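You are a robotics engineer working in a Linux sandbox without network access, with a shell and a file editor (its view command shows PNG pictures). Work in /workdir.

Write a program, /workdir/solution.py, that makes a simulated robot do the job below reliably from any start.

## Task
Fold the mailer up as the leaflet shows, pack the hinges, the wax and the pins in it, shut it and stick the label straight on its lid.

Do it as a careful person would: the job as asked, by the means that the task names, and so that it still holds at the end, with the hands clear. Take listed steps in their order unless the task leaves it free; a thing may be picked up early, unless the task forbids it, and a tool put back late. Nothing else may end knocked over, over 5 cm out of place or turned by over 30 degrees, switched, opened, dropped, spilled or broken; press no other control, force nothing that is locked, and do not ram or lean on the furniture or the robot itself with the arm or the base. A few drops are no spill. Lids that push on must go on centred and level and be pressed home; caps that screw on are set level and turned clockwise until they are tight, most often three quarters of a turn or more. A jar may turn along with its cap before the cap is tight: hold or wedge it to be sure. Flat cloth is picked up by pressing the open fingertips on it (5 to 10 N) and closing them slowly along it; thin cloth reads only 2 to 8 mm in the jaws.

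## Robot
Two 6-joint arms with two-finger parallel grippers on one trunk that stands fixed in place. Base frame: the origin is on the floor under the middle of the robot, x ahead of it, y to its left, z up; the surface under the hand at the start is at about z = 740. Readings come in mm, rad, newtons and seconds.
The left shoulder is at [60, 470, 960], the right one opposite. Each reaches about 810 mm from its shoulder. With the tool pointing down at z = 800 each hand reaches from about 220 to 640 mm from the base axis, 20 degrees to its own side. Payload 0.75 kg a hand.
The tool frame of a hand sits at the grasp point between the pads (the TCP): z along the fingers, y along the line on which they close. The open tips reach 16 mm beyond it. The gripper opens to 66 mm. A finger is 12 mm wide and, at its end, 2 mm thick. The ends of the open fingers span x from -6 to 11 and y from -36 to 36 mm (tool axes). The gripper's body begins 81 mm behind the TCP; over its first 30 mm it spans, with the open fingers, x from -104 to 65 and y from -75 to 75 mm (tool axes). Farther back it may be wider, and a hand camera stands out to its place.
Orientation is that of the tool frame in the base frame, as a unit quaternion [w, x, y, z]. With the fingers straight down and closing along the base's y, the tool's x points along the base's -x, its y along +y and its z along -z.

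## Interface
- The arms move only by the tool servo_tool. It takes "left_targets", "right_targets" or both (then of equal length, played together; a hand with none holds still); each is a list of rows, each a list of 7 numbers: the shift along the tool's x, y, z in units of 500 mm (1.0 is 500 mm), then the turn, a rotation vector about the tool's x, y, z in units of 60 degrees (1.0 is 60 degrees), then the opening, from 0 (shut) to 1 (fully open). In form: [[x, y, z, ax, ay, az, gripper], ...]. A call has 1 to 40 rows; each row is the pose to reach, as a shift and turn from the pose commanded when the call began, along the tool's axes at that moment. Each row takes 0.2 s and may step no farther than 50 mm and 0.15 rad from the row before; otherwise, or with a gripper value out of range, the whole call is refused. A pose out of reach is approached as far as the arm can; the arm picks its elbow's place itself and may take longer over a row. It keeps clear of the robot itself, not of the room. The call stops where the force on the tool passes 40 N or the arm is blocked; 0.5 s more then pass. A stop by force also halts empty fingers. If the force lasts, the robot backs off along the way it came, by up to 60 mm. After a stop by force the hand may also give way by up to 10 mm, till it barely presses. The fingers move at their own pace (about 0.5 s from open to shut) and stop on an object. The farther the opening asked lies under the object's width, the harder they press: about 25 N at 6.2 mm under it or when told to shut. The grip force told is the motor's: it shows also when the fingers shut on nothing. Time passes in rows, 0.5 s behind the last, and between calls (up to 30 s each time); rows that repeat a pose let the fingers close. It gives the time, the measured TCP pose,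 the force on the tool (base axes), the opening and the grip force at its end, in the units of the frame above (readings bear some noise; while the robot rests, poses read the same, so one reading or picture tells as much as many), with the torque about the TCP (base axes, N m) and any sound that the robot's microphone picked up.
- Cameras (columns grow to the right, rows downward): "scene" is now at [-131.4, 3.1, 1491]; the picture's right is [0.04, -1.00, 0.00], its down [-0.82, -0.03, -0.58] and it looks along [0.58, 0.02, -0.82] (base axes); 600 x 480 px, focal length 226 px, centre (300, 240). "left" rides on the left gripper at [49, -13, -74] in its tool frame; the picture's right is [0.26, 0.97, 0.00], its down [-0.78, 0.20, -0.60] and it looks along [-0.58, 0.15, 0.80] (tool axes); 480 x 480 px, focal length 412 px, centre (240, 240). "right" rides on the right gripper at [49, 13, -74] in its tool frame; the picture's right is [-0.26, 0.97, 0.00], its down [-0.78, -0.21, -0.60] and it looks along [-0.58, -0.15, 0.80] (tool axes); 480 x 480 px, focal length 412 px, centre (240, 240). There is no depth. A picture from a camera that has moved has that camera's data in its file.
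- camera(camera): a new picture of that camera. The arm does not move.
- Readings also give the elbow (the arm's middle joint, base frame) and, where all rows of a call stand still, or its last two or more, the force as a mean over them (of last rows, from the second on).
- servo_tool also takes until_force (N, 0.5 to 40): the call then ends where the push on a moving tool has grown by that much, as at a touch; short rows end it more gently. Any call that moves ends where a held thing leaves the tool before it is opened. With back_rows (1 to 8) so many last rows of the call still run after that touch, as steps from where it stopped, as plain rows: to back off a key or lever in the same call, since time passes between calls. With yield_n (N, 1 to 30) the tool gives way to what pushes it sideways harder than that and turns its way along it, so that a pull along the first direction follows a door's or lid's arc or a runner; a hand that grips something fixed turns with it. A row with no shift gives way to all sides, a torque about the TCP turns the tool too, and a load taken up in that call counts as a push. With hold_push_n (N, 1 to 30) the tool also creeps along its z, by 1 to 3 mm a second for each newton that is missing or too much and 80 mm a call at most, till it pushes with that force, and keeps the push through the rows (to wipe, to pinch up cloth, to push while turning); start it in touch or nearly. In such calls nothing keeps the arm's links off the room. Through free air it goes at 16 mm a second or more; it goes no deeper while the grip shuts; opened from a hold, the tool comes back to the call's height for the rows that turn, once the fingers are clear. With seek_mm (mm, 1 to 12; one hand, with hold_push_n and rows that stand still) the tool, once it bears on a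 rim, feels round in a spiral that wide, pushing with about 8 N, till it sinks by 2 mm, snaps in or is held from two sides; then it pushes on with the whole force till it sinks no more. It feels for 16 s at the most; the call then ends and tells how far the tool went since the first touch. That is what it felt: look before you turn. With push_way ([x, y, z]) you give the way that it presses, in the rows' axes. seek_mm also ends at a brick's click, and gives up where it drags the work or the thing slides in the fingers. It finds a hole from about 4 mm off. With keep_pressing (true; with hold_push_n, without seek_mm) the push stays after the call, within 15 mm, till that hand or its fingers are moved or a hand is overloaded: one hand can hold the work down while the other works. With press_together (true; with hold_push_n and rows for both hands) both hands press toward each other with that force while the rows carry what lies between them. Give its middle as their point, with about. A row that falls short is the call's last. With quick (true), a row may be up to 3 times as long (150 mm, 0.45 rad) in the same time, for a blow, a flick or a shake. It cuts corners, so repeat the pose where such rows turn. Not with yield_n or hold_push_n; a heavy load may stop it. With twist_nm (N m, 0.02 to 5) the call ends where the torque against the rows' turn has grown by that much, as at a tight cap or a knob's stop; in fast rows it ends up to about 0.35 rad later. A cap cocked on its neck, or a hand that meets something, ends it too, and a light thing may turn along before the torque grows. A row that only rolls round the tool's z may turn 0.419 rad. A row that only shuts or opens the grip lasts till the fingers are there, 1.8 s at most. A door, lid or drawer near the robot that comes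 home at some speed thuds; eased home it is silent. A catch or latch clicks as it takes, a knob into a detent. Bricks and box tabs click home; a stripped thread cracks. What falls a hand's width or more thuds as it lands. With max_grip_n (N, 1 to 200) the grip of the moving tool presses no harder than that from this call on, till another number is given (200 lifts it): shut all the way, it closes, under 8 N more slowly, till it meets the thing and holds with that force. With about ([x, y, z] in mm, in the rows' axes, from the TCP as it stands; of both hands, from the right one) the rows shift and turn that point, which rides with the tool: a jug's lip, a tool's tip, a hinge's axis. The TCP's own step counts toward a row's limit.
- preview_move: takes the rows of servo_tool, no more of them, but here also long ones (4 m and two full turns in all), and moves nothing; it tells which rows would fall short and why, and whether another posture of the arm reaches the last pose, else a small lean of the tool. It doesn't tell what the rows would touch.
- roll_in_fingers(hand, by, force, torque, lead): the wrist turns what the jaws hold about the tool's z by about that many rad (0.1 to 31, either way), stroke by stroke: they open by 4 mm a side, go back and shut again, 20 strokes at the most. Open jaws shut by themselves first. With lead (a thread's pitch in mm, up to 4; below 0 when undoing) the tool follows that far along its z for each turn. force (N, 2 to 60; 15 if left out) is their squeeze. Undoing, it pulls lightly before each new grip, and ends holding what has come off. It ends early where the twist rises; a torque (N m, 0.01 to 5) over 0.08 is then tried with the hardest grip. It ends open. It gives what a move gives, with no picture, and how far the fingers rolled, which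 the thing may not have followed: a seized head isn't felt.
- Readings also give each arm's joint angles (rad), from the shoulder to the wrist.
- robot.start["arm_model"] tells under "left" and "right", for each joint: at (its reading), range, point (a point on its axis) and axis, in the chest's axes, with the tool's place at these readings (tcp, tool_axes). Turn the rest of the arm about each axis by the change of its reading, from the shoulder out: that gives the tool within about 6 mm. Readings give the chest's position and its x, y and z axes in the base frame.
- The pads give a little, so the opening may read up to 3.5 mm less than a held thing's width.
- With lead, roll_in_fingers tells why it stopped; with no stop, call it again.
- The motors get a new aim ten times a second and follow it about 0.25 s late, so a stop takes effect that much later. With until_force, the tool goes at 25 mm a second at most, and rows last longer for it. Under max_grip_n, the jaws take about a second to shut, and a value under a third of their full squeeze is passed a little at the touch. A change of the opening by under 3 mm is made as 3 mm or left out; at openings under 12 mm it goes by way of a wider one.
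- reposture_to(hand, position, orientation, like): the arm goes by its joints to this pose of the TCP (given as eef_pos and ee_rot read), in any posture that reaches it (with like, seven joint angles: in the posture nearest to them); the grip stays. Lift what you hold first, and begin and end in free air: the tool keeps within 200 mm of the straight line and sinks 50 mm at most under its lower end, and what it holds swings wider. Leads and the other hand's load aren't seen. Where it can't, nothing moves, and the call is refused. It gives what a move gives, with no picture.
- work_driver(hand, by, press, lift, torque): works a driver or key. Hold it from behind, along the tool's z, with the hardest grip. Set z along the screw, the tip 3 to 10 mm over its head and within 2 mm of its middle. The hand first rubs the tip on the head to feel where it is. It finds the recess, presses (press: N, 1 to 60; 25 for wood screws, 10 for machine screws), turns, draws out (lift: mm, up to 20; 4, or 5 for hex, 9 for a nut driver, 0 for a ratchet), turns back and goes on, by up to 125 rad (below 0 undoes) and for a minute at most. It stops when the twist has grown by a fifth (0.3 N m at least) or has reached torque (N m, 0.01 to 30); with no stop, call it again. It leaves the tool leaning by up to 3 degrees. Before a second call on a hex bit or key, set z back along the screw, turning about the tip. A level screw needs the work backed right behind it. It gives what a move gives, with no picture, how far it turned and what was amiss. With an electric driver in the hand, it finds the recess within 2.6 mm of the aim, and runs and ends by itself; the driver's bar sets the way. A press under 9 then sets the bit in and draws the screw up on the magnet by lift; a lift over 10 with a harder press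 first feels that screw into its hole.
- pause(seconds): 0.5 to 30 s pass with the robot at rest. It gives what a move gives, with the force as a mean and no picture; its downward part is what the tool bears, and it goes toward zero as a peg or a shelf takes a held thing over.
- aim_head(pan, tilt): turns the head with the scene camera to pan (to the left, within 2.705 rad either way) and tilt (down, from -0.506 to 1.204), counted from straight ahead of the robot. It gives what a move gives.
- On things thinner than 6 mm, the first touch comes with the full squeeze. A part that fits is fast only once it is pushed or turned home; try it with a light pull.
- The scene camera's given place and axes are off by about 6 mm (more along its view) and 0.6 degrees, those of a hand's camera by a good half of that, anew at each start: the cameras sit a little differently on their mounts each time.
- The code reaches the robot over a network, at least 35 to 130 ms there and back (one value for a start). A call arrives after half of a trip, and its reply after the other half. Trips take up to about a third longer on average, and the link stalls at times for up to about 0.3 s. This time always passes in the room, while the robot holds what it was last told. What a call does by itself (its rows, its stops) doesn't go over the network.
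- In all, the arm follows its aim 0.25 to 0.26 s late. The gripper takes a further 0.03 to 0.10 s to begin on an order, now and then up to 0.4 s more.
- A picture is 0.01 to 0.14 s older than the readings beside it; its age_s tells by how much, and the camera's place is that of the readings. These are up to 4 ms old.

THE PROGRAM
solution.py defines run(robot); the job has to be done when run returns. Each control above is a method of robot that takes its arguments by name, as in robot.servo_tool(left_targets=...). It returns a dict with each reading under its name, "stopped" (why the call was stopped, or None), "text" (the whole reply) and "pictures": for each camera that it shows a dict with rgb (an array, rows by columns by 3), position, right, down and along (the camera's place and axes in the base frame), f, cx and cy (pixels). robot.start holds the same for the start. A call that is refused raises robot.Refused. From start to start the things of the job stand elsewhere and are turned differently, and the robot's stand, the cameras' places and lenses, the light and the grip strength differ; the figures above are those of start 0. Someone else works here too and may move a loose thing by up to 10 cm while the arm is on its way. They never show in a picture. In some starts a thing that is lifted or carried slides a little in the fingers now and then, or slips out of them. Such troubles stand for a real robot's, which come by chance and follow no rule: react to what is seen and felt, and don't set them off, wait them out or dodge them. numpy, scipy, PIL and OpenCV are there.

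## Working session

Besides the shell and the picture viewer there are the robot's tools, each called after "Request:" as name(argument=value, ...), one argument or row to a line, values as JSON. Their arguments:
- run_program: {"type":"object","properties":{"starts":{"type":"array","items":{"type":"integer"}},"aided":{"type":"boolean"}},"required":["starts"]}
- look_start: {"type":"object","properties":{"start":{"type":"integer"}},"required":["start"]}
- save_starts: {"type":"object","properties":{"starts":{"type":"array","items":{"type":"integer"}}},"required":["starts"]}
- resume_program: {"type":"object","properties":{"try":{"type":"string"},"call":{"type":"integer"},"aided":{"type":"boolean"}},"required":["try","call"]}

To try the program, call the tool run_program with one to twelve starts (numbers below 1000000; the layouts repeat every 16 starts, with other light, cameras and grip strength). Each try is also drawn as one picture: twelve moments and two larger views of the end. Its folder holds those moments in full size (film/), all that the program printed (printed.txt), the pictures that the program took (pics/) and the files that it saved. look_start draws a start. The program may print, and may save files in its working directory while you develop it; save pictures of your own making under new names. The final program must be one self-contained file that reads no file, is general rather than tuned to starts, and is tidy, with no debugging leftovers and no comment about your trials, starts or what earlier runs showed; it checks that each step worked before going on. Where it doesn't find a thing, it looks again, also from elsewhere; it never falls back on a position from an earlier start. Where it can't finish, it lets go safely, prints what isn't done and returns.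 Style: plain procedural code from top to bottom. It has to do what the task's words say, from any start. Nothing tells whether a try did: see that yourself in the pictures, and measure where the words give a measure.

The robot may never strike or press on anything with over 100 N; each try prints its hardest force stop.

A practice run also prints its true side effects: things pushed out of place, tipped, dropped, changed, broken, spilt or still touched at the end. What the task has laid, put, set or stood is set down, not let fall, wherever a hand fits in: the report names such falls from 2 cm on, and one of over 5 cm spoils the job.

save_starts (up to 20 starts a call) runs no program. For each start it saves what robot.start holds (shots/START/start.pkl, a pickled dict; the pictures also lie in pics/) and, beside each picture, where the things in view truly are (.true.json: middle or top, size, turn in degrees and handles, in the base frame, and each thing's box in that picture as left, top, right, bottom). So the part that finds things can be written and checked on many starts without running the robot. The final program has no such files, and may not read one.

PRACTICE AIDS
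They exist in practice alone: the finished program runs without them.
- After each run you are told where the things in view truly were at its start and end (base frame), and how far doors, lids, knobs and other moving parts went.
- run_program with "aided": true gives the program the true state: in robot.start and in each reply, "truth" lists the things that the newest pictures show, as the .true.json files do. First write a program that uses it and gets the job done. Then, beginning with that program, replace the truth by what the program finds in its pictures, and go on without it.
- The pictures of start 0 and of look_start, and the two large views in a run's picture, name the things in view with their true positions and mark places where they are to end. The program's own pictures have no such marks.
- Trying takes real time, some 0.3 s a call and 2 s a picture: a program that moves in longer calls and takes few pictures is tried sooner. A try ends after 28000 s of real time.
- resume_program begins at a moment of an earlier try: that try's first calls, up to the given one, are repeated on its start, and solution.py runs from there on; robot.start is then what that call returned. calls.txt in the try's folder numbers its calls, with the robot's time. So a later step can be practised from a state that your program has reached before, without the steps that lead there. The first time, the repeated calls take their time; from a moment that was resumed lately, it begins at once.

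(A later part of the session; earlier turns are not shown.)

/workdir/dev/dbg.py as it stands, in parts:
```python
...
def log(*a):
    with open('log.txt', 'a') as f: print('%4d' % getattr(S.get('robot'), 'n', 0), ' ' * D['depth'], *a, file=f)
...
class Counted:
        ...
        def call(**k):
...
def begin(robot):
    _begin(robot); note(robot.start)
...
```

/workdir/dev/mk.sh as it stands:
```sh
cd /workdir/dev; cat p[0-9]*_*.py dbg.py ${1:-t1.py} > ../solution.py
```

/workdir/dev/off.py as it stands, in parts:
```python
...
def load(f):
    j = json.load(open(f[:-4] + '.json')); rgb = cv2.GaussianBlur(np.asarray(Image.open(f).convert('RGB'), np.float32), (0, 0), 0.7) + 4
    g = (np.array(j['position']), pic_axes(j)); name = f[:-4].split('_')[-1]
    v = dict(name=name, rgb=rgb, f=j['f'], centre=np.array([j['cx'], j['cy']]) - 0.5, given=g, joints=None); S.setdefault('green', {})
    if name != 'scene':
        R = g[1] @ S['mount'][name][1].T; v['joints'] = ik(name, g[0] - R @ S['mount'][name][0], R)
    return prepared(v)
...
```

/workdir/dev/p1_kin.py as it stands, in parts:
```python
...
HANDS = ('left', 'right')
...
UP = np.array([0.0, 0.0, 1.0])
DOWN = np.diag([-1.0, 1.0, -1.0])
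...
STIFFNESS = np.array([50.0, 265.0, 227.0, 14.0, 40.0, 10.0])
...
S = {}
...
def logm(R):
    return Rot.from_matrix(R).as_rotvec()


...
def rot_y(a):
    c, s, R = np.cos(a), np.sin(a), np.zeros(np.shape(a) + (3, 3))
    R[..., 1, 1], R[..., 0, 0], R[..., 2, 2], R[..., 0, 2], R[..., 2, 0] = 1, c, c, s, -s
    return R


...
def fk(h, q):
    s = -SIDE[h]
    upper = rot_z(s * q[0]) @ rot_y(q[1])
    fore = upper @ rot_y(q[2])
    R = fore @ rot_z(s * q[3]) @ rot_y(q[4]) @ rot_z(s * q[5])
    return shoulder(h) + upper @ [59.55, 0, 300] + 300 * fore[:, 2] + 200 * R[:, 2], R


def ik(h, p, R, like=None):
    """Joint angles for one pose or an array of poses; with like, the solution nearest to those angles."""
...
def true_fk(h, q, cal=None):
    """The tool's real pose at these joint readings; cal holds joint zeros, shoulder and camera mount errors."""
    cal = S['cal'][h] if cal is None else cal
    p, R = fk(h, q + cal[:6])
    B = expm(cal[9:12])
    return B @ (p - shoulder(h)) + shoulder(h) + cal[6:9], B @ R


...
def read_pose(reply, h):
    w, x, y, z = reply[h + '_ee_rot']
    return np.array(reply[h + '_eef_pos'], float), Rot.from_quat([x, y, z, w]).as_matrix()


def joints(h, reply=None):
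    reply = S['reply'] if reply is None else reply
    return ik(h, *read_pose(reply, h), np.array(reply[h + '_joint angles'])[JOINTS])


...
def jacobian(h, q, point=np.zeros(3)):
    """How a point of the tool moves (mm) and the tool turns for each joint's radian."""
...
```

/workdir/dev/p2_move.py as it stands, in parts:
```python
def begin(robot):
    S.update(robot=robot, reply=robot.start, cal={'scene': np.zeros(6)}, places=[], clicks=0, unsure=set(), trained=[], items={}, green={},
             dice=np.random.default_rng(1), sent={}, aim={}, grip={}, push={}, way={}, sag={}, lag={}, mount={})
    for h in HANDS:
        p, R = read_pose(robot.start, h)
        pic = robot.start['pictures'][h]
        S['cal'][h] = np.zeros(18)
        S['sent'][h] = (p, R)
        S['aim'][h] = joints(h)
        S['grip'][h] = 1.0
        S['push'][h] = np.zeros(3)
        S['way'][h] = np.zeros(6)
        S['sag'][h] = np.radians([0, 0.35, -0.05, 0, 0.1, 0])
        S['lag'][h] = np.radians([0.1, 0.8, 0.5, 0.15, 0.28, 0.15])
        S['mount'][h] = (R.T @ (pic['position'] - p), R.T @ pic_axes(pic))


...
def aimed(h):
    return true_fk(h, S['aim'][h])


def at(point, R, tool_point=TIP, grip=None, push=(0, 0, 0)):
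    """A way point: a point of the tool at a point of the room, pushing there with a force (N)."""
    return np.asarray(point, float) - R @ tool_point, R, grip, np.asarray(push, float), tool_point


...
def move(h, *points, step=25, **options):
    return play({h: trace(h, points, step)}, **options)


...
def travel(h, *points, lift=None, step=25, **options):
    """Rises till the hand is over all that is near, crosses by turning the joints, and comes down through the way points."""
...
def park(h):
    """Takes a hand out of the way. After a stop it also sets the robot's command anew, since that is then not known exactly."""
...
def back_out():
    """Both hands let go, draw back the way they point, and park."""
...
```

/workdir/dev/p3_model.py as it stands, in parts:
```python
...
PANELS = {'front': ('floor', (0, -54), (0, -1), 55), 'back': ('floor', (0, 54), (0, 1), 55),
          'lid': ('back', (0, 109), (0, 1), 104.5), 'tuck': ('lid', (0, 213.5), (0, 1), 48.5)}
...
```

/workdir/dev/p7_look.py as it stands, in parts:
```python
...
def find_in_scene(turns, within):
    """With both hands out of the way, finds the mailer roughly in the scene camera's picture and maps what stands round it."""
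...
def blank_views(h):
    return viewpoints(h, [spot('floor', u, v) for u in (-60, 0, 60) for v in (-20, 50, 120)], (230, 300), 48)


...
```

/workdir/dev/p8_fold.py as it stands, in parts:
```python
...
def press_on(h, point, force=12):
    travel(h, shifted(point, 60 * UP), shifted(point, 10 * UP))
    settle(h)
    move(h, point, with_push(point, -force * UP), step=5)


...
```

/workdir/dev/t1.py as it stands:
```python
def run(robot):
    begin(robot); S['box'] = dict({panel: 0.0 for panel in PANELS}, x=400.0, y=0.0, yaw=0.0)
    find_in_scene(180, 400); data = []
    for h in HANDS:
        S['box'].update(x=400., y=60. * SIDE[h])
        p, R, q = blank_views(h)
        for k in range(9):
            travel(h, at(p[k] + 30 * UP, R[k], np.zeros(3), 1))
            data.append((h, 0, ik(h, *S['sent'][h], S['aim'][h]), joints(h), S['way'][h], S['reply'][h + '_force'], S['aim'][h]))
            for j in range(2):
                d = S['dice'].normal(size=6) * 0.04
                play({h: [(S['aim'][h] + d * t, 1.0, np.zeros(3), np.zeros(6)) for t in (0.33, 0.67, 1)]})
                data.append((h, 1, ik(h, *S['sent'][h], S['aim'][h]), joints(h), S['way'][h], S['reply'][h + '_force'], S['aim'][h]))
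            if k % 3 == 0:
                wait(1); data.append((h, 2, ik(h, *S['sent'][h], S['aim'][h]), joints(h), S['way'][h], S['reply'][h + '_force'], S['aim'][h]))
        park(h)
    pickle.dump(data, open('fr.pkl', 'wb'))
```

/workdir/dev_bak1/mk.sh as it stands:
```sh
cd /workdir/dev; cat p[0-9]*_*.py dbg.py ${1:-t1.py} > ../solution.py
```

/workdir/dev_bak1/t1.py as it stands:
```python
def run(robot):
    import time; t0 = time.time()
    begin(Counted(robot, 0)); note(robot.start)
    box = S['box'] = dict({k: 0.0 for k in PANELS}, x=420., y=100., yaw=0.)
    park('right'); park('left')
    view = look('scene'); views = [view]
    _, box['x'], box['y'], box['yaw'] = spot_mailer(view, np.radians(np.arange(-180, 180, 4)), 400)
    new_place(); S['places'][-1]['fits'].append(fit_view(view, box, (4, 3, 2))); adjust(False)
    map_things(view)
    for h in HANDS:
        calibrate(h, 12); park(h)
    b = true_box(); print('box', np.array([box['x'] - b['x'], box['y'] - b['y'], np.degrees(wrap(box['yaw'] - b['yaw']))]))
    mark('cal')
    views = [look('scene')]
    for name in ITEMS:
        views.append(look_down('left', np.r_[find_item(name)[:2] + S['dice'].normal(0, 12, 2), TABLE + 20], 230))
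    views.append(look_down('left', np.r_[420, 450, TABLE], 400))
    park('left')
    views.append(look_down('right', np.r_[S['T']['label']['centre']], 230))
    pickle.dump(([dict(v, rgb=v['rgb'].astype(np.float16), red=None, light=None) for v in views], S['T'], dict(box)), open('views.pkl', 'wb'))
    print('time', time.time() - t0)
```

Request:
run_program(
  starts=[0,2,7,13,9],
)

```text
start 0: the program ran to its end; ended at 202 s after 71 calls; force stops 0; side effects: none; picture: runs/102_start0/film.png
truly, at the start (base frame, mm): mailer middle [345.0, 48.0, 741.0], turned -8.0 degrees; hinges middle [341.0, 455.0, 753.0], turned 104.0 degrees; mailer inside top [345.0, 52.0, 743.0], turned -8.0 degrees; wax middle [566.0, 404.0, 750.0], turned 119.0 degrees; pins middle [239.0, 336.0, 752.0], turned 27.0 degrees; label middle [502.0, -200.0, 815.0], turned -127.0 degrees; mailer front wall middle [333.0, -33.0, 741.0], turned to 0.0 degrees (shut 90.0, open 0.0); mailer left front ear middle [216.0, -14.0, 741.0], turned to -0.0 degrees (shut 90.0, open 0.0); mailer left outer wall middle [220.0, 66.0, 741.0], turned to -0.0 degrees (shut 90.0, open 0.0); mailer tuck flap middle [380.0, 283.0, 741.0], turned to -0.0 degrees (shut 90.0, open 0.0); mailer right front ear middle [450.0, -49.0, 741.0], turned to -0.0 degrees (shut 90.0, open 0.0); mailer back wall middle [357.0, 128.0, 741.0], turned to -0.0 degrees (shut 90.0, open 0.0); mailer left back ear middle [239.0, 144.0, 741.0], turned to 0.0 degrees (shut 90.0, open 0.0); mailer right outer wall middle [469.0, 29.0, 741.0], turned to -0.0 degrees (shut 90.0, open 0.0); mailer lid middle [368.0, 207.0, 741.0], turned to -0.0 degrees (shut 90.0, open 0.0); mailer left lid wing middle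 [263.0, 224.0, 741.0], turned to 0.0 degrees (shut 90.0, open 0.0)
truly, at the end (base frame, mm): mailer middle [345.0, 48.0, 741.0], turned -8.0 degrees; hinges middle [341.0, 455.0, 753.0], turned 104.0 degrees; mailer inside top [345.0, 52.0, 743.0], turned -8.0 degrees; wax middle [566.0, 404.0, 750.0], turned 119.0 degrees; pins middle [239.0, 336.0, 752.0], turned 27.0 degrees; label middle [502.0, -200.0, 815.0], turned -127.0 degrees; mailer tuck flap middle [380.0, 283.0, 741.0], turned to -0.0 degrees (shut 90.0, open 0.0); mailer left lid wing middle [263.0, 224.0, 741.0], turned to 0.0 degrees (shut 90.0, open 0.0)
truly, parts that move: mailer front wall turns from 90 (shut) to 0 (open) degrees: 0 at the start, 0 to 0 on the way, 0 at the end; mailer left front ear turns from 90 (shut) to 0 (open) degrees: -0 at the start, -0 to -0 on the way, -0 at the end; mailer left outer wall turns from 90 (shut) to 0 (open) degrees: -0 at the start, -0 to -0 on the way, -0 at the end; mailer tuck flap turns from 90 (shut) to 0 (open) degrees: -0 at the start, -0 to -0 on the way, -0 at the end; mailer right front ear turns from 90 (shut) to 0 (open) degrees: -0 at the start, -0 to -0 on the way, -0 at the end; mailer back wall turns from 90 (shut) to 0 (open) degrees: -0 at the start, -0 to -0 on the way, -0 at the end; mailer left back ear turns from 90 (shut) to 0 (open) degrees: 0 at the start, 0 to 0 on the way, 0 at the end; mailer right outer wall turns from 90 (shut) to 0 (open) degrees: -0 at the start, -0 to -0 on the way, -0 at the end

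start 2: the program ran to its end; ended at 174 s after 67 calls; force stops 0; side effects: none; picture: runs/102_start2/film.png
truly, at the start (base frame, mm): mailer middle [393.0, 126.0, 741.0], turned -75.0 degrees; hinges middle [579.0, 580.0, 753.0], turned -132.0 degrees; mailer inside top [397.0, 127.0, 743.0], turned -75.0 degrees; wax middle [558.0, 397.0, 750.0], turned 50.0 degrees; pins middle [452.0, 448.0, 752.0], turned 141.0 degrees; label middle [493.0, -284.0, 815.0], turned -55.0 degrees; mailer right front ear middle [347.0, -9.0, 741.0], turned to -0.0 degrees (shut 90.0, open 0.0); mailer front wall middle [315.0, 105.0, 741.0], turned to 0.0 degrees (shut 90.0, open 0.0); mailer right outer wall middle [426.0, 4.0, 741.0], turned to -0.0 degrees (shut 90.0, open 0.0); mailer right wall top middle [434.0, -25.0, 741.0], turned to 0.0 degrees (shut 90.0, open 0.0); mailer right inner wall middle [442.0, -55.0, 741.0], turned to 0.0 degrees (shut 90.0, open 0.0); mailer right back ear middle [501.0, 32.0, 741.0], turned to 0.0 degrees (shut 90.0, open 0.0); mailer left front ear middle [285.0, 220.0, 741.0], turned to -0.0 degrees (shut 90.0, open 0.0); mailer back wall middle [472.0, 147.0, 741.0], turned to -0.0 degrees (shut 90.0, open 0.0); mailer left inner wall middle [344.0, 307.0, 741.0], turned to 0.0 degrees (shut 90.0, open 0.0); mailer left wall top middle [352.0, 277.0, 741.0], turned to 0.0 degrees (shut 90.0, open 0.0)
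truly, at the end (base frame, mm): mailer middle [393.0, 126.0, 741.0], turned -75.0 degrees; hinges middle [579.0, 580.0, 753.0], turned -132.0 degrees; mailer inside top [397.0, 127.0, 743.0], turned -75.0 degrees; wax middle [558.0, 397.0, 750.0], turned 50.0 degrees; pins middle [452.0, 448.0, 752.0], turned 141.0 degrees; label middle [493.0, -284.0, 815.0], turned -55.0 degrees; mailer left inner wall middle [344.0, 307.0, 741.0], turned to 0.0 degrees (shut 90.0, open 0.0); mailer left wall top middle [352.0, 277.0, 741.0], turned to 0.0 degrees (shut 90.0, open 0.0); mailer left front ear middle [285.0, 220.0, 741.0], turned to -0.0 degrees (shut 90.0, open 0.0); mailer left outer wall middle [360.0, 248.0, 741.0], turned to -0.0 degrees (shut 90.0, open 0.0)
truly, parts that move: mailer right front ear turns from 90 (shut) to 0 (open) degrees: -0 at the start, -0 to -0 on the way, -0 at the end; mailer front wall turns from 90 (shut) to 0 (open) degrees: 0 at the start, 0 to 0 on the way, 0 at the end; mailer right outer wall turns from 90 (shut) to 0 (open) degrees: -0 at the start, -0 to -0 on the way, -0 at the end; mailer right wall top turns from 90 (shut) to 0 (open) degrees: 0 at the start, 0 to 0 on the way, 0 at the end; mailer right inner wall turns from 90 (shut) to 0 (open) degrees: 0 at the start, 0 to 0 on the way, 0 at the end; mailer right back ear turns from 90 (shut) to 0 (open) degrees: 0 at the start, 0 to 0 on the way, 0 at the end; mailer left front ear turns from 90 (shut) to 0 (open) degrees: -0 at the start, -0 to -0 on the way, -0 at the end; mailer back wall turns from 90 (shut) to 0 (open) degrees: -0 at the start, -0 to -0 on the way, -0 at the end

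start 7: the program ran to its end; ended at 184 s after 67 calls; force stops 0; side effects: none; picture: runs/102_start7/film.png
truly, at the start (base frame, mm): mailer middle [365.0, 29.0, 741.0], turned -107.0 degrees; hinges middle [320.0, 397.0, 753.0], turned -41.0 degrees; mailer inside top [369.0, 28.0, 743.0], turned -107.0 degrees; wax middle [482.0, 465.0, 750.0], turned -83.0 degrees; pins middle [619.0, 186.0, 752.0], turned 80.0 degrees; label middle [417.0, -301.0, 815.0], turned -75.0 degrees; mailer left inner wall middle [420.0, 207.0, 741.0], turned to 0.0 degrees (shut 90.0, open 0.0); mailer left wall top middle [411.0, 179.0, 741.0], turned to 0.0 degrees (shut 90.0, open 0.0); mailer left front ear middle [324.0, 166.0, 741.0], turned to -0.0 degrees (shut 90.0, open 0.0); mailer left outer wall middle [402.0, 149.0, 741.0], turned to -0.0 degrees (shut 90.0, open 0.0); mailer right front ear middle [253.0, -61.0, 741.0], turned to -0.0 degrees (shut 90.0, open 0.0); mailer right outer wall middle [327.0, -92.0, 741.0], turned to -0.0 degrees (shut 90.0, open 0.0); mailer front wall middle [287.0, 53.0, 741.0], turned to 0.0 degrees (shut 90.0, open 0.0); mailer right wall top middle [318.0, -121.0, 741.0], turned to 0.0 degrees (shut 90.0, open 0.0); mailer left back ear middle [477.0, 118.0, 741.0], turned to 0.0 degrees (shut 90.0, open 0.0); mailer right inner wall middle [309.0, -150.0, 741.0], turned to 0.0 degrees (shut 90.0, open 0.0)
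truly, at the end (base frame, mm): mailer middle [365.0, 29.0, 741.0], turned -107.0 degrees; hinges middle [320.0, 397.0, 753.0], turned -41.0 degrees; mailer inside top [369.0, 28.0, 743.0], turned -107.0 degrees; wax middle [482.0, 465.0, 750.0], turned -83.0 degrees; pins middle [619.0, 186.0, 752.0], turned 80.0 degrees; label middle [417.0, -301.0, 815.0], turned -75.0 degrees; label feeder middle [464.0, -288.0, 777.0], turned -75.0 degrees
truly, parts that move: mailer left inner wall turns from 90 (shut) to 0 (open) degrees: 0 at the start, 0 to 0 on the way, 0 at the end; mailer left wall top turns from 90 (shut) to 0 (open) degrees: 0 at the start, 0 to 0 on the way, 0 at the end; mailer left front ear turns from 90 (shut) to 0 (open) degrees: -0 at the start, -0 to -0 on the way, -0 at the end; mailer left outer wall turns from 90 (shut) to 0 (open) degrees: -0 at the start, -0 to -0 on the way, -0 at the end; mailer right front ear turns from 90 (shut) to 0 (open) degrees: -0 at the start, -0 to -0 on the way, -0 at the end; mailer right outer wall turns from 90 (shut) to 0 (open) degrees: -0 at the start, -0 to -0 on the way, -0 at the end; mailer front wall turns from 90 (shut) to 0 (open) degrees: 0 at the start, 0 to 0 on the way, 0 at the end; mailer right wall top turns from 90 (shut) to 0 (open) degrees: 0 at the start, 0 to 0 on the way, 0 at the end

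start 13: the program ran to its end; ended at 182 s after 68 calls; force stops 0; side effects: none; picture: runs/102_start13/film.png
truly, at the start (base frame, mm): mailer middle [341.0, 107.0, 741.0], turned -65.0 degrees; hinges middle [354.0, 450.0, 753.0], turned 46.0 degrees; mailer inside top [345.0, 109.0, 743.0], turned -65.0 degrees; wax middle [355.0, 365.0, 750.0], turned 8.0 degrees; pins middle [569.0, 394.0, 752.0], turned -27.0 degrees; label middle [341.0, -252.0, 815.0], turned -78.0 degrees; mailer right front ear middle [318.0, -34.0, 741.0], turned to -0.0 degrees (shut 90.0, open 0.0); mailer front wall middle [267.0, 73.0, 741.0], turned to 0.0 degrees (shut 90.0, open 0.0); mailer right outer wall middle [394.0, -7.0, 741.0], turned to -0.0 degrees (shut 90.0, open 0.0); mailer right wall top middle [407.0, -35.0, 741.0], turned to 0.0 degrees (shut 90.0, open 0.0); mailer right inner wall middle [419.0, -63.0, 741.0], turned to 0.0 degrees (shut 90.0, open 0.0); mailer left back ear middle [364.0, 248.0, 741.0], turned to 0.0 degrees (shut 90.0, open 0.0); mailer left inner wall middle [263.0, 277.0, 741.0], turned to 0.0 degrees (shut 90.0, open 0.0); mailer left wall top middle [275.0, 250.0, 741.0], turned to 0.0 degrees (shut 90.0, open 0.0); mailer left lid wing middle [444.0, 272.0, 741.0], turned to 0.0 degrees (shut 90.0, open 0.0); mailer left outer wall middle [288.0, 222.0, 741.0], turned to -0.0 degrees (shut 90.0, open 0.0)
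truly, at the end (base frame, mm): mailer middle [341.0, 107.0, 741.0], turned -65.0 degrees; hinges middle [354.0, 450.0, 753.0], turned 46.0 degrees; mailer inside top [345.0, 109.0, 743.0], turned -65.0 degrees; wax middle [355.0, 365.0, 750.0], turned 8.0 degrees; pins middle [569.0, 394.0, 752.0], turned -27.0 degrees; label middle [341.0, -252.0, 815.0], turned -78.0 degrees; mailer left inner wall middle [263.0, 277.0, 741.0], turned to 0.0 degrees (shut 90.0, open 0.0); mailer left wall top middle [275.0, 250.0, 741.0], turned to 0.0 degrees (shut 90.0, open 0.0); label feeder middle [388.0, -242.0, 777.0], turned -78.0 degrees; mailer left outer wall middle [288.0, 222.0, 741.0], turned to -0.0 degrees (shut 90.0, open 0.0); mailer left back ear middle [364.0, 248.0, 741.0], turned to 0.0 degrees (shut 90.0, open 0.0); cubby divider middle [380.0, -759.0, 778.0], turned 0.0 degrees; mailer left front ear middle [219.0, 181.0, 741.0], turned to -0.0 degrees (shut 90.0, open 0.0); mailer left lid wing middle [444.0, 272.0, 741.0], turned to 0.0 degrees (shut 90.0, open 0.0)
truly, parts that move: mailer right front ear turns from 90 (shut) to 0 (open) degrees: -0 at the start, -0 to -0 on the way, -0 at the end; mailer front wall turns from 90 (shut) to 0 (open) degrees: 0 at the start, 0 to 0 on the way, 0 at the end; mailer right outer wall turns from 90 (shut) to 0 (open) degrees: -0 at the start, -0 to -0 on the way, -0 at the end; mailer right wall top turns from 90 (shut) to 0 (open) degrees: 0 at the start, 0 to 0 on the way, 0 at the end; mailer right inner wall turns from 90 (shut) to 0 (open) degrees: 0 at the start, 0 to 0 on the way, 0 at the end; mailer left back ear turns from 90 (shut) to 0 (open) degrees: 0 at the start, 0 to 0 on the way, 0 at the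 end; mailer left inner wall turns from 90 (shut) to 0 (open) degrees: 0 at the start, 0 to 0 on the way, 0 at the end; mailer left wall top turns from 90 (shut) to 0 (open) degrees: 0 at the start, 0 to 0 on the way, 0 at the end

start 9: the program ran to its end; ended at 205 s after 69 calls; force stops 0; side effects: none; picture: runs/102_start9/film.png
truly, at the start (base frame, mm): mailer middle [417.0, 105.0, 741.0], turned 42.0 degrees; hinges middle [267.0, 508.0, 753.0], turned 62.0 degrees; mailer inside top [415.0, 108.0, 743.0], turned 42.0 degrees; wax middle [584.0, 463.0, 750.0], turned -83.0 degrees; pins middle [488.0, 398.0, 752.0], turned 18.0 degrees; label middle [400.0, -210.0, 815.0], turned -74.0 degrees; mailer left outer wall middle [324.0, 20.0, 741.0], turned to -0.0 degrees (shut 90.0, open 0.0); mailer left wall top middle [302.0, -1.0, 741.0], turned to 0.0 degrees (shut 90.0, open 0.0); mailer left back ear middle [276.0, 84.0, 741.0], turned to 0.0 degrees (shut 90.0, open 0.0); mailer left inner wall middle [279.0, -21.0, 741.0], turned to 0.0 degrees (shut 90.0, open 0.0); mailer left front ear middle [384.0, -34.0, 741.0], turned to -0.0 degrees (shut 90.0, open 0.0); mailer left lid wing middle [229.0, 153.0, 741.0], turned to 0.0 degrees (shut 90.0, open 0.0); mailer back wall middle [362.0, 165.0, 741.0], turned to -0.0 degrees (shut 90.0, open 0.0); mailer front wall middle [472.0, 45.0, 741.0], turned to 0.0 degrees (shut 90.0, open 0.0); mailer lid middle [309.0, 224.0, 741.0], turned to -0.0 degrees (shut 90.0, open 0.0); mailer right lid wing middle [387.0, 297.0, 741.0], turned to 0.0 degrees (shut 90.0, open 0.0)
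truly, at the end (base frame, mm): mailer middle [417.0, 105.0, 741.0], turned 42.0 degrees; hinges middle [267.0, 508.0, 753.0], turned 62.0 degrees; mailer inside top [415.0, 108.0, 743.0], turned 42.0 degrees; wax middle [584.0, 463.0, 750.0], turned -83.0 degrees; pins middle [488.0, 398.0, 752.0], turned 18.0 degrees; label middle [400.0, -210.0, 815.0], turned -74.0 degrees; mailer tuck flap middle [257.0, 281.0, 741.0], turned to -0.0 degrees (shut 90.0, open 0.0); cubby divider middle [380.0, -709.0, 778.0], turned 0.0 degrees; mailer right lid wing middle [387.0, 297.0, 741.0], turned to 0.0 degrees (shut 90.0, open 0.0); mailer lid middle [309.0, 224.0, 741.0], turned to -0.0 degrees (shut 90.0, open 0.0); cubby divider middle [380.0, -751.0, 778.0], turned 0.0 degrees; divider block middle [380.0, -730.0, 751.0], turned -90.0 degrees
truly, parts that move: mailer left outer wall turns from 90 (shut) to 0 (open) degrees: -0 at the start, -0 to -0 on the way, -0 at the end; mailer left wall top turns from 90 (shut) to 0 (open) degrees: 0 at the start, 0 to 0 on the way, 0 at the end; mailer left back ear turns from 90 (shut) to 0 (open) degrees: 0 at the start, 0 to 0 on the way, 0 at the end; mailer left inner wall turns from 90 (shut) to 0 (open) degrees: 0 at the start, 0 to 0 on the way, 0 at the end; mailer left front ear turns from 90 (shut) to 0 (open) degrees: -0 at the start, -0 to -0 on the way, -0 at the end; mailer left lid wing turns from 90 (shut) to 0 (open) degrees: 0 at the start, 0 to 0 on the way, 0 at the end; mailer back wall turns from 90 (shut) to 0 (open) degrees: -0 at the start, -0 to -0 on the way, -0 at the end; mailer front wall turns from 90 (shut) to 0 (open) degrees: 0 at the start, 0 to 0 on the way, 0 at the end
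```

```bash
cd /workdir/dev; cat > f6.py <<'E'
exec(open('off.py').read())
np.set_printoptions(precision=2)
for f in sorted(glob.glob('/workdir/runs/102_*/fr.pkl')):
    data = pickle.load(open(f, 'rb'))
    for h in HANDS:
        d = [x for x in data if x[0] == h]; out = []
        for j in range(6):
            rows = [x for x in d if abs(x[4][j]) > 0.99 and x[1] < 2]
            e = np.degrees([x[3][j] - x[2][j] for x in rows]); w = np.array([x[4][j] for x in rows])
            g = np.array([jacobian(h, x[3])[2, j] / 400 for x in rows])
            A = np.c_[-w, np.ones(len(w))]
            r = least_squares(lambda c: A @ c - e, [0, 0], loss='soft_l1', f_scale=0.05); out.append((*r.x, np.median(abs(r.fun)), abs(r.fun).max()))
        out = np.array(out); print(f.split('/')[-2][4:], h[0], 'lag', out[:, 0], 'sag', out[:, 1], 'res', out[:, 2], out[:, 3])
        print('    creep', np.abs([np.degrees(b[3] - a[3]) for a, b in zip(d, d[1:]) if b[1] == 2]).max(0))
E
python f6.py
```

```text
start0 l lag [0.15 0.8  0.3  0.25 0.17 0.1 ] sag [ 0.05  0.72 -0.12 -0.53  0.28  0.15] res [0.07 0.11 0.17 0.15 0.14 0.16] [0.26 0.32 0.5  0.63 0.4  0.37]
    creep [0.06 0.1  0.26 0.25 0.19 0.19]
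start0 r lag [0.15 0.8  0.36 0.15 0.11 0.14] sag [-0.01  0.36  0.08  0.32 -0.03 -0.11] res [0.09 0.16 0.2  0.21 0.12 0.12] [0.35 0.58 0.81 0.68 0.54 0.35]
    creep [0.01 0.08 0.11 0.01 0.03 0.12]
start13 l lag [0.15 0.81 0.49 0.15 0.14 0.21] sag [-0.01  0.72 -0.25 -0.31  0.36  0.02] res [0.04 0.2  0.23 0.11 0.14 0.1 ] [0.23 0.82 0.73 0.55 0.38 0.61]
    creep [0.06 0.09 0.07 0.16 0.2  0.13]
start13 r lag [0.12 0.78 0.26 0.2  0.13 0.13] sag [-0.08  0.19  0.25  0.37 -0.11 -0.14] res [0.05 0.13 0.16 0.14 0.19 0.12] [0.29 0.53 0.54 0.69 0.49 0.46]
    creep [0.04 0.18 0.09 0.16 0.08 0.14]
start2 l lag [0.11 0.78 0.43 0.19 0.25 0.16] sag [ 0.03  0.65  0.04 -0.58  0.26  0.15] res [0.05 0.18 0.14 0.12 0.12 0.14] [0.23 0.51 0.7  0.42 0.38 0.43]
    creep [0.1  0.08 0.09 0.11 0.07 0.11]
start2 r lag [0.11 0.71 0.27 0.21 0.18 0.24] sag [-0.12  0.33  0.02  0.37  0.04 -0.23] res [0.07 0.11 0.22 0.11 0.14 0.11] [0.2  0.6  0.85 0.79 0.68 0.6 ]
    creep [0.01 0.05 0.25 0.12 0.25 0.05]
start7 l lag [0.12 0.82 0.51 0.23 0.16 0.24] sag [-0.07  0.59 -0.11 -0.25  0.16  0.05] res [0.11 0.21 0.19 0.24 0.15 0.16] [0.32 0.76 1.19 0.46 0.55 0.65]
    creep [0.05 0.05 0.17 0.16 0.1  0.23]
start7 r lag [0.09 0.72 0.41 0.22 0.27 0.17] sag [-0.02  0.37 -0.04  0.39  0.05 -0.04] res [0.05 0.15 0.22 0.11 0.14 0.1 ] [0.2  1.04 1.12 0.47 0.84 0.33]
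    creep [0.03 0.15 0.3  0.1  0.14 0.06]
start9 l lag [0.12 0.7  0.35 0.11 0.21 0.07] sag [ 0.04  0.58 -0.15 -0.35  0.26  0.1 ] res [0.06 0.12 0.1  0.13 0.14 0.15] [0.14 0.5  0.38 0.38 0.39 0.62]
    creep [0.07 0.16 0.16 0.03 0.04 0.17]
start9 r lag [0.09 0.73 0.42 0.17 0.22 0.1 ] sag [-0.09  0.02  0.39  0.37 -0.26 -0.11] res [0.05 0.17 0.15 0.19 0.12 0.15] [0.26 0.43 0.63 0.55 0.56 0.49]
    creep [0.05 0.1  0.12 0.07 0.11 0.04]
```

```bash
cd /workdir/dev; sed -i "s/unsure=set(), /unsure=set(HANDS), /" p1_kin.py; sed -i 's/range(9)/range(14)/' t1.py; sh mk.sh; sed -i 's/102_/103_/' f6.py
```

```text
(no output)
```

Request:
run_program(
  starts=[0,7],
  aided=true,
)

```text
start 0: the program ran to its end; ended at 281 s after 105 calls; force stops 0; side effects: none; picture: runs/103_start0/film.png
truly, at the start (base frame, mm): mailer middle [345.0, 48.0, 741.0], turned -8.0 degrees; hinges middle [341.0, 455.0, 753.0], turned 104.0 degrees; mailer inside top [345.0, 52.0, 743.0], turned -8.0 degrees; wax middle [566.0, 404.0, 750.0], turned 119.0 degrees; pins middle [239.0, 336.0, 752.0], turned 27.0 degrees; label middle [502.0, -200.0, 815.0], turned -127.0 degrees; mailer front wall middle [333.0, -33.0, 741.0], turned to 0.0 degrees (shut 90.0, open 0.0); mailer left front ear middle [216.0, -14.0, 741.0], turned to -0.0 degrees (shut 90.0, open 0.0); mailer left outer wall middle [220.0, 66.0, 741.0], turned to -0.0 degrees (shut 90.0, open 0.0); mailer tuck flap middle [380.0, 283.0, 741.0], turned to -0.0 degrees (shut 90.0, open 0.0); mailer right front ear middle [450.0, -49.0, 741.0], turned to -0.0 degrees (shut 90.0, open 0.0); mailer back wall middle [357.0, 128.0, 741.0], turned to -0.0 degrees (shut 90.0, open 0.0); mailer left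 back ear middle [239.0, 144.0, 741.0], turned to 0.0 degrees (shut 90.0, open 0.0); mailer right outer wall middle [469.0, 29.0, 741.0], turned to -0.0 degrees (shut 90.0, open 0.0); mailer lid middle [368.0, 207.0, 741.0], turned to -0.0 degrees (shut 90.0, open 0.0); mailer left lid wing middle [263.0, 224.0, 741.0], turned to 0.0 degrees (shut 90.0, open 0.0)
truly, at the end (base frame, mm): mailer middle [345.0, 48.0, 741.0], turned -8.0 degrees; hinges middle [341.0, 455.0, 753.0], turned 104.0 degrees; mailer inside top [345.0, 52.0, 743.0], turned -8.0 degrees; wax middle [566.0, 404.0, 750.0], turned 119.0 degrees; pins middle [239.0, 336.0, 752.0], turned 27.0 degrees; label middle [502.0, -200.0, 815.0], turned -127.0 degrees; mailer tuck flap middle [380.0, 283.0, 741.0], turned to -0.0 degrees (shut 90.0, open 0.0); mailer left lid wing middle [263.0, 224.0, 741.0], turned to 0.0 degrees (shut 90.0, open 0.0)
truly, parts that move: mailer front wall turns from 90 (shut) to 0 (open) degrees: 0 at the start, 0 to 0 on the way, 0 at the end; mailer left front ear turns from 90 (shut) to 0 (open) degrees: -0 at the start, -0 to -0 on the way, -0 at the end; mailer left outer wall turns from 90 (shut) to 0 (open) degrees: -0 at the start, -0 to -0 on the way, -0 at the end; mailer tuck flap turns from 90 (shut) to 0 (open) degrees: -0 at the start, -0 to -0 on the way, -0 at the end; mailer right front ear turns from 90 (shut) to 0 (open) degrees: -0 at the start, -0 to -0 on the way, -0 at the end; mailer back wall turns from 90 (shut) to 0 (open) degrees: -0 at the start, -0 to -0 on the way, -0 at the end; mailer left back ear turns from 90 (shut) to 0 (open) degrees: 0 at the start, 0 to 0 on the way, 0 at the end; mailer right outer wall turns from 90 (shut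) to 0 (open) degrees: -0 at the start, -0 to -0 on the way, -0 at the end

start 7: the program ran to its end; ended at 264 s after 102 calls; force stops 0; side effects: none; picture: runs/103_start7/film.png
truly, at the start (base frame, mm): mailer middle [365.0, 29.0, 741.0], turned -107.0 degrees; hinges middle [320.0, 397.0, 753.0], turned -41.0 degrees; mailer inside top [369.0, 28.0, 743.0], turned -107.0 degrees; wax middle [482.0, 465.0, 750.0], turned -83.0 degrees; pins middle [619.0, 186.0, 752.0], turned 80.0 degrees; label middle [417.0, -301.0, 815.0], turned -75.0 degrees; mailer left inner wall middle [420.0, 207.0, 741.0], turned to 0.0 degrees (shut 90.0, open 0.0); mailer left wall top middle [411.0, 179.0, 741.0], turned to 0.0 degrees (shut 90.0, open 0.0); mailer left front ear middle [324.0, 166.0, 741.0], turned to -0.0 degrees (shut 90.0, open 0.0); mailer left outer wall middle [402.0, 149.0, 741.0], turned to -0.0 degrees (shut 90.0, open 0.0); mailer right front ear middle [253.0, -61.0, 741.0], turned to -0.0 degrees (shut 90.0, open 0.0); mailer right outer wall middle [327.0, -92.0, 741.0], turned to -0.0 degrees (shut 90.0, open 0.0); mailer front wall middle [287.0, 53.0, 741.0], turned to 0.0 degrees (shut 90.0, open 0.0); mailer right wall top middle [318.0, -121.0, 741.0], turned to 0.0 degrees (shut 90.0, open 0.0); mailer left back ear middle [477.0, 118.0, 741.0], turned to 0.0 degrees (shut 90.0, open 0.0); mailer right inner wall middle [309.0, -150.0, 741.0], turned to 0.0 degrees (shut 90.0, open 0.0)
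truly, at the end (base frame, mm): mailer middle [365.0, 29.0, 741.0], turned -107.0 degrees; hinges middle [320.0, 397.0, 753.0], turned -41.0 degrees; mailer inside top [369.0, 28.0, 743.0], turned -107.0 degrees; wax middle [482.0, 465.0, 750.0], turned -83.0 degrees; pins middle [619.0, 186.0, 752.0], turned 80.0 degrees; label middle [417.0, -301.0, 815.0], turned -75.0 degrees; label feeder middle [464.0, -288.0, 777.0], turned -75.0 degrees
truly, parts that move: mailer left inner wall turns from 90 (shut) to 0 (open) degrees: 0 at the start, 0 to 0 on the way, 0 at the end; mailer left wall top turns from 90 (shut) to 0 (open) degrees: 0 at the start, 0 to 0 on the way, 0 at the end; mailer left front ear turns from 90 (shut) to 0 (open) degrees: -0 at the start, -0 to -0 on the way, -0 at the end; mailer left outer wall turns from 90 (shut) to 0 (open) degrees: -0 at the start, -0 to -0 on the way, -0 at the end; mailer right front ear turns from 90 (shut) to 0 (open) degrees: -0 at the start, -0 to -0 on the way, -0 at the end; mailer right outer wall turns from 90 (shut) to 0 (open) degrees: -0 at the start, -0 to -0 on the way, -0 at the end; mailer front wall turns from 90 (shut) to 0 (open) degrees: 0 at the start, 0 to 0 on the way, 0 at the end; mailer right wall top turns from 90 (shut) to 0 (open) degrees: 0 at the start, 0 to 0 on the way, 0 at the end
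```

```bash
cd /workdir/dev; python f6.py
```

```text
start0 l lag [0.14 0.79 0.43 0.15 0.24 0.11] sag [ 0.04  0.74 -0.08 -0.45  0.3   0.12] res [0.06 0.12 0.14 0.14 0.07 0.16] [0.25 0.46 0.45 0.38 0.45 0.64]
    creep [0.03 0.21 0.24 0.13 0.21 0.09]
start0 r lag [0.15 0.73 0.34 0.19 0.15 0.12] sag [ 0.01  0.25  0.05  0.27  0.05 -0.16] res [0.09 0.15 0.16 0.29 0.13 0.16] [0.25 0.46 0.72 0.98 0.43 1.15]
    creep [0.13 0.2  0.29 0.42 0.42 0.15]
start7 l lag [0.09 0.83 0.4  0.24 0.18 0.12] sag [-0.04  0.62 -0.21 -0.23  0.26  0.17] res [0.1  0.27 0.34 0.16 0.22 0.13] [0.33 0.83 1.54 0.46 0.71 0.55]
    creep [0.07 0.12 0.23 0.15 0.15 0.26]
start7 r lag [0.09 0.76 0.35 0.12 0.2  0.15] sag [-0.07  0.29  0.01  0.48  0.03 -0.11] res [0.1  0.19 0.25 0.21 0.17 0.15] [0.36 0.55 1.09 0.81 1.   0.81]
    creep [0.09 0.12 0.16 0.27 0.18 0.26]
```

```bash
cd /workdir/dev; cat > f7.py <<'E'
exec(open('off.py').read())
np.set_printoptions(precision=2)
def feats(h, q):
    R = fk(h, q)[1]; J = jacobian(h, q)
    # weight at the TCP, its moments along tool axes, weight at elbow
    cols = [-J[2] / 1000] + [J[3:].T @ np.cross(R[:, i], -UP) * 0.1 for i in range(3)]
    e = np.zeros(6); e[1] = (rot_y(q[1]) @ [59.55, 0, 300])[0] / 1000
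    return np.degrees(np.array(cols + [e]).T / STIFFNESS[:, None])
for kind in (0, 1, 2):
  for h in HANDS:
    A, b, who = [], [], []
    for n, f in enumerate(sorted(glob.glob('/workdir/runs/10[23]_*/fr.pkl'))):
        for x in pickle.load(open(f, 'rb')):
            if x[0] == h and x[1] == kind:
                F = feats(h, x[3])
                for j in range(6):
                    if abs(x[4][j]) > 0.99: A.append(np.r_[-x[4][j] * np.eye(6)[j], np.eye(6)[j], F[j]]); b.append(np.degrees(x[3][j] - x[2][j])); who.append(j)
    A, b, who = map(np.array, (A, b, who))
    for m in (12, 17):
        r = least_squares(lambda c: np.r_[A[:, :m] @ c - b, c * 0.01], np.zeros(m), loss='soft_l1', f_scale=0.05); res = r.fun[:len(b)]
        print(kind, h[0], r.x[:6], r.x[6:12], r.x[12:], np.array([np.median(abs(res[who == j])) for j in range(6)]))
E
python f7.py
```

```text
0 l [0.06 0.75 0.4  0.1  0.16 0.22] [ 0.02  0.67 -0.15 -0.43  0.29  0.16] [] [0.12 0.15 0.18 0.17 0.16 0.19]
0 l [0.06 0.83 0.41 0.15 0.17 0.23] [ 0.02  0.04  0.07 -0.39  0.28  0.22] [-3.03  0.19  0.38  5.49 23.62] [0.12 0.12 0.18 0.16 0.15 0.19]
0 r [0.09 0.69 0.28 0.19 0.16 0.15] [-0.04  0.22  0.08  0.35 -0.01 -0.09] [] [0.07 0.17 0.22 0.18 0.18 0.15]
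0 r [0.09 0.8  0.28 0.14 0.18 0.13] [-0.04 -0.33  0.32  0.36  0.02 -0.08] [-3.22  0.57  0.21  5.59 22.05] [0.07 0.12 0.21 0.11 0.18 0.15]
1 l [0.15 0.81 0.45 0.2  0.21 0.11] [ 0.    0.66 -0.07 -0.38  0.27  0.11] [] [0.06 0.19 0.18 0.17 0.15 0.14]
1 l [0.15 0.88 0.45 0.19 0.22 0.12] [ 0.   -0.04  0.15 -0.37  0.27  0.11] [-3.16  0.29  0.16  5.74 26.05] [0.06 0.14 0.18 0.15 0.14 0.14]
1 r [0.13 0.78 0.39 0.18 0.18 0.15] [-0.07  0.26  0.11  0.39 -0.02 -0.14] [] [0.09 0.18 0.22 0.19 0.15 0.14]
1 r [0.13 0.79 0.39 0.18 0.18 0.16] [-0.07 -0.44  0.41  0.4   0.02 -0.14] [-4.11  0.62  0.26  7.52 26.76] [0.09 0.12 0.22 0.13 0.14 0.16]
2 l [ 0.2   0.64  0.44 -0.14  0.27  0.07] [-0.04  0.7  -0.04 -0.14  0.16  0.07] [] [0.05 0.2  0.15 0.2  0.17 0.13]
2 l [ 0.2   0.79  0.44 -0.15  0.32  0.04] [-0.04 -0.21 -0.   -0.15  0.17  0.04] [-0.38 -0.09 -0.41  0.52 23.67] [0.05 0.15 0.17 0.16 0.18 0.11]
2 r [0.15 0.67 0.44 0.06 0.12 0.04] [-0.09  0.31  0.03  0.32  0.02  0.03] [] [0.09 0.11 0.18 0.22 0.09 0.08]
2 r [0.15 0.68 0.45 0.09 0.14 0.06] [-0.09 -0.21  0.13  0.3   0.07  0.06] [-1.3   0.6   0.01  2.04 15.04] [0.09 0.09 0.18 0.1  0.08 0.12]
```

```bash
cd /workdir/dev; cat > t1.py <<'E'
def run(robot):
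    robot = Counted(robot, 0); begin(robot); S['box'] = dict({panel: 0.0 for panel in PANELS}, x=400.0, y=0.0, yaw=0.0)
    find_in_scene(180, 400); h = 'left'
    S['box'].update(x=400., y=60.)
    p, R, q = blank_views(h)
    def probe(tag):
        es = []
        for k in range(4):
            travel(h, at(p[k] + 30 * UP, R[k], np.zeros(3), 1)); a, b = true_fk(h, joints(h)), aimed(h)
            es.append(np.r_[a[0] - b[0], np.degrees(logm(a[1] @ b[1].T))])
        log(tag, np.mean(es, 0))
    probe('fresh')
    for k in range(2):
        try:
            press_on(h, at([400, 100, 743], DOWN, grip=0), 16); move(h, at([400, 100, 743], DOWN, grip=0, push=(10, 10, -50)), at([430, 130, 743], DOWN, grip=0, push=(10, 10, -50)))
        except Bumped:
            log(S['reply']['text'][:700]); back_out(); 
        probe('after stop')
    S['unsure'].add(h); park(h); log(S['reply']['text'][:900]); log(S['sent'][h][0]); probe('again')
E
sh mk.sh
```

```text
(no output)
```

Request:
run_program(
  starts=[7],
  aided=true,
)

```text
start 7: the program ran to its end; ended at 151 s after 46 calls; force stops 2, the hardest at 44 N; side effects: none; picture: runs/104_start7/film.png
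truly, at the start (base frame, mm): mailer middle [365.0, 29.0, 741.0], turned -107.0 degrees; hinges middle [320.0, 397.0, 753.0], turned -41.0 degrees; mailer inside top [369.0, 28.0, 743.0], turned -107.0 degrees; wax middle [482.0, 465.0, 750.0], turned -83.0 degrees; pins middle [619.0, 186.0, 752.0], turned 80.0 degrees; label middle [417.0, -301.0, 815.0], turned -75.0 degrees; mailer left inner wall middle [420.0, 207.0, 741.0], turned to 0.0 degrees (shut 90.0, open 0.0); mailer left wall top middle [411.0, 179.0, 741.0], turned to 0.0 degrees (shut 90.0, open 0.0); mailer left front ear middle [324.0, 166.0, 741.0], turned to -0.0 degrees (shut 90.0, open 0.0); mailer left outer wall middle [402.0, 149.0, 741.0], turned to -0.0 degrees (shut 90.0, open 0.0); mailer right front ear middle [253.0, -61.0, 741.0], turned to -0.0 degrees (shut 90.0, open 0.0); mailer right outer wall middle [327.0, -92.0, 741.0], turned to -0.0 degrees (shut 90.0, open 0.0); mailer front wall middle [287.0, 53.0, 741.0], turned to 0.0 degrees (shut 90.0, open 0.0); mailer right wall top middle [318.0, -121.0, 741.0], turned to 0.0 degrees (shut 90.0, open 0.0); mailer left back ear middle [477.0, 118.0, 741.0], turned to 0.0 degrees (shut 90.0, open 0.0); mailer right inner wall middle [309.0, -150.0, 741.0], turned to 0.0 degrees (shut 90.0, open 0.0)
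truly, at the end (base frame, mm): mailer middle [372.0, 27.0, 742.0], turned -108.0 degrees; hinges middle [320.0, 397.0, 753.0], turned -41.0 degrees; mailer inside top [375.0, 26.0, 743.0], turned -108.0 degrees; wax middle [482.0, 465.0, 750.0], turned -83.0 degrees; pins middle [619.0, 186.0, 752.0], turned 80.0 degrees; label middle [417.0, -301.0, 815.0], turned -75.0 degrees; mailer left wall top middle [420.0, 176.0, 742.0], turned to 0.0 degrees (shut 90.0, open 0.0); mailer left outer wall middle [410.0, 147.0, 742.0], turned to 0.0 degrees (shut 90.0, open 0.0); mailer left inner wall middle [429.0, 205.0, 742.0], turned to 0.0 degrees (shut 90.0, open 0.0); mailer left front ear middle [332.0, 164.0, 742.0], turned to 0.1 degrees (shut 90.0, open 0.0); mailer left back ear middle [484.0, 115.0, 742.0], turned to 0.0 degrees (shut 90.0, open 0.0); mailer front wall middle [294.0, 52.0, 742.0], turned to 0.1 degrees (shut 90.0, open 0.0); mailer back wall middle [449.0, 2.0, 742.0], turned to 0.0 degrees (shut 90.0, open 0.0); mailer left lid wing middle [559.0, 79.0, 742.0], turned to 0.0 degrees (shut 90.0, open 0.0); mailer lid middle [525.0, -23.0, 742.0], turned to -0.0 degrees (shut 90.0, open 0.0); mailer right front ear middle [259.0, -61.0, 742.0], turned to 0.0 degrees (shut 90.0, open 0.0)
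truly, parts that move: mailer left inner wall turns from 90 (shut) to 0 (open) degrees: 0 at the start, 0 to 0 on the way, 0 at the end; mailer left wall top turns from 90 (shut) to 0 (open) degrees: 0 at the start, 0 to 0 on the way, 0 at the end; mailer left front ear turns from 90 (shut) to 0 (open) degrees: -0 at the start, -0 to 0.1 on the way, 0.1 at the end; mailer left outer wall turns from 90 (shut) to 0 (open) degrees: -0 at the start, -0 to -0 on the way, 0 at the end; mailer right front ear turns from 90 (shut) to 0 (open) degrees: -0 at the start, -0 to -0 on the way, 0 at the end; mailer right outer wall turns from 90 (shut) to 0 (open) degrees: -0 at the start, -0 to 0.1 on the way, 0 at the end; mailer front wall turns from 90 (shut) to 0 (open) degrees: 0 at the start, 0 to 0.1 on the way, 0.1 at the end; mailer right wall top turns from 90 (shut) to 0 (open) degrees: 0 at the start, 0 to 0 on the way, -0 at the end
```

```bash
cd /workdir; cat runs/104_start7/log.txt | cut -c1-420 | grep -v -e right_ -e 'left_[tfgj]' -e elbow -e chest
```

```text
   8  fresh [ 0.4  0.6 -0.7  0.1 -0.1  0. ]
  14  ! stopped in row 8 (left hand): the force on the tool passed its limit at 44 N (the readings are from after the stop); the commanded pose is now the measured one []
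  14  t: 47.0
left_eef_pos: [406.2, 105.3, 760.8]
left_ee_rot: [0.02, 0.023, 0.999, 0.021]
left joints allow a turn about the tool's z of: [3.84, -2.094]
c
  14  BACK_OUT t=33
  24  after stop [-2.1  1.6 -8.3  0.7  0.7  0. ]
  29  ! stopped in row 7 (left hand): the force on the tool passed its limit at 43 N (the readings are from after the stop); the commanded pose is now the measured one []
  29  t: 91.1
left_eef_pos: [400.8, 103.4, 761.0]
left_ee_rot: [-0.001, 0.002, 1.0, 0.006]
left joints allow a turn about the tool's z of: [3.84, -2.094]
c
  29  BACK_OUT t=59
  39  after stop [-1.7  2.  -7.7  0.9  0.7 -0.1]
  41  t: 131.6
left_eef_pos: [230.2, 479.3, 1074.0]
left_ee_rot: [-0.004, 0.001, 1.0, 0.0]
head pan, tilt: [-0.026, 0.86]
stops so far: 2, the hardest at 44 N
  41  [ 232.  480. 1076.]
  46  again [-2.5  1.9 -8.7  0.7  0.7 -0.1]
```

```bash
cd /workdir/dev; cat > t1.py <<'E'
def run(robot):
    robot = Counted(robot, 0); begin(robot); S['box'] = dict({panel: 0.0 for panel in PANELS}, x=400.0, y=0.0, yaw=0.0)
    find_in_scene(180, 400); h = 'left'
    S['box'].update(x=400., y=60.)
    p, R, q = blank_views(h)
    def probe(tag):
        es = []; qs = []
        for k in range(6):
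            travel(h, at(p[k] + 30 * UP, R[k], np.zeros(3), 1)); a, b = true_fk(h, joints(h)), aimed(h)
            es.append(np.r_[a[0] - b[0], np.degrees(logm(a[1] @ b[1].T))]); qs.append(np.degrees(joints(h) - S['aim'][h]) * 10)
        log(tag, np.mean(es, 0), np.std(es, 0), np.mean(qs, 0), np.std(qs, 0))
    def rep(p, R):
        q = ik(h, p, R)
        r = call('reposture_to', hand=h, position=p.tolist(), orientation=np.roll(Rot.from_matrix(R).as_quat(), 1).tolist(), like=np.insert(q, 2, 0).tolist())
        S['sent'][h] = p, R; S['aim'][h] = q; log(r['text'][:60].replace('\n', ' '), read_pose(r, h)[0] - p, r['text'][-200:].replace('\n', ' '))
    probe('fresh')
    rep(np.array([300., 480, 1076]), DOWN); probe('far rep')
    try:
        press_on(h, at([400, 100, 743], DOWN, grip=0), 16); move(h, at([400, 100, 743], DOWN, grip=0, push=(10, 10, -50)), at([430, 130, 743], DOWN, grip=0, push=(10, 10, -50)))
    except Bumped:
        S['unsure'] = set(); back_out()
    probe('after stop')
    rep(np.array([300., 480, 1076]), DOWN); probe('far rep')
    rep(np.array([400., 100, 876]), DOWN); probe('far rep')
    move(h, at([400, 100, 800], DOWN, grip=0)); move(h, at([400, 100, 730], DOWN, grip=0), until_force=3); S['unsure'] = set(); back_out(); probe('after touch')
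    rep(np.array([300., 480, 1076]), DOWN); probe('far rep')
E
sh mk.sh
```

```text
(no output)
```

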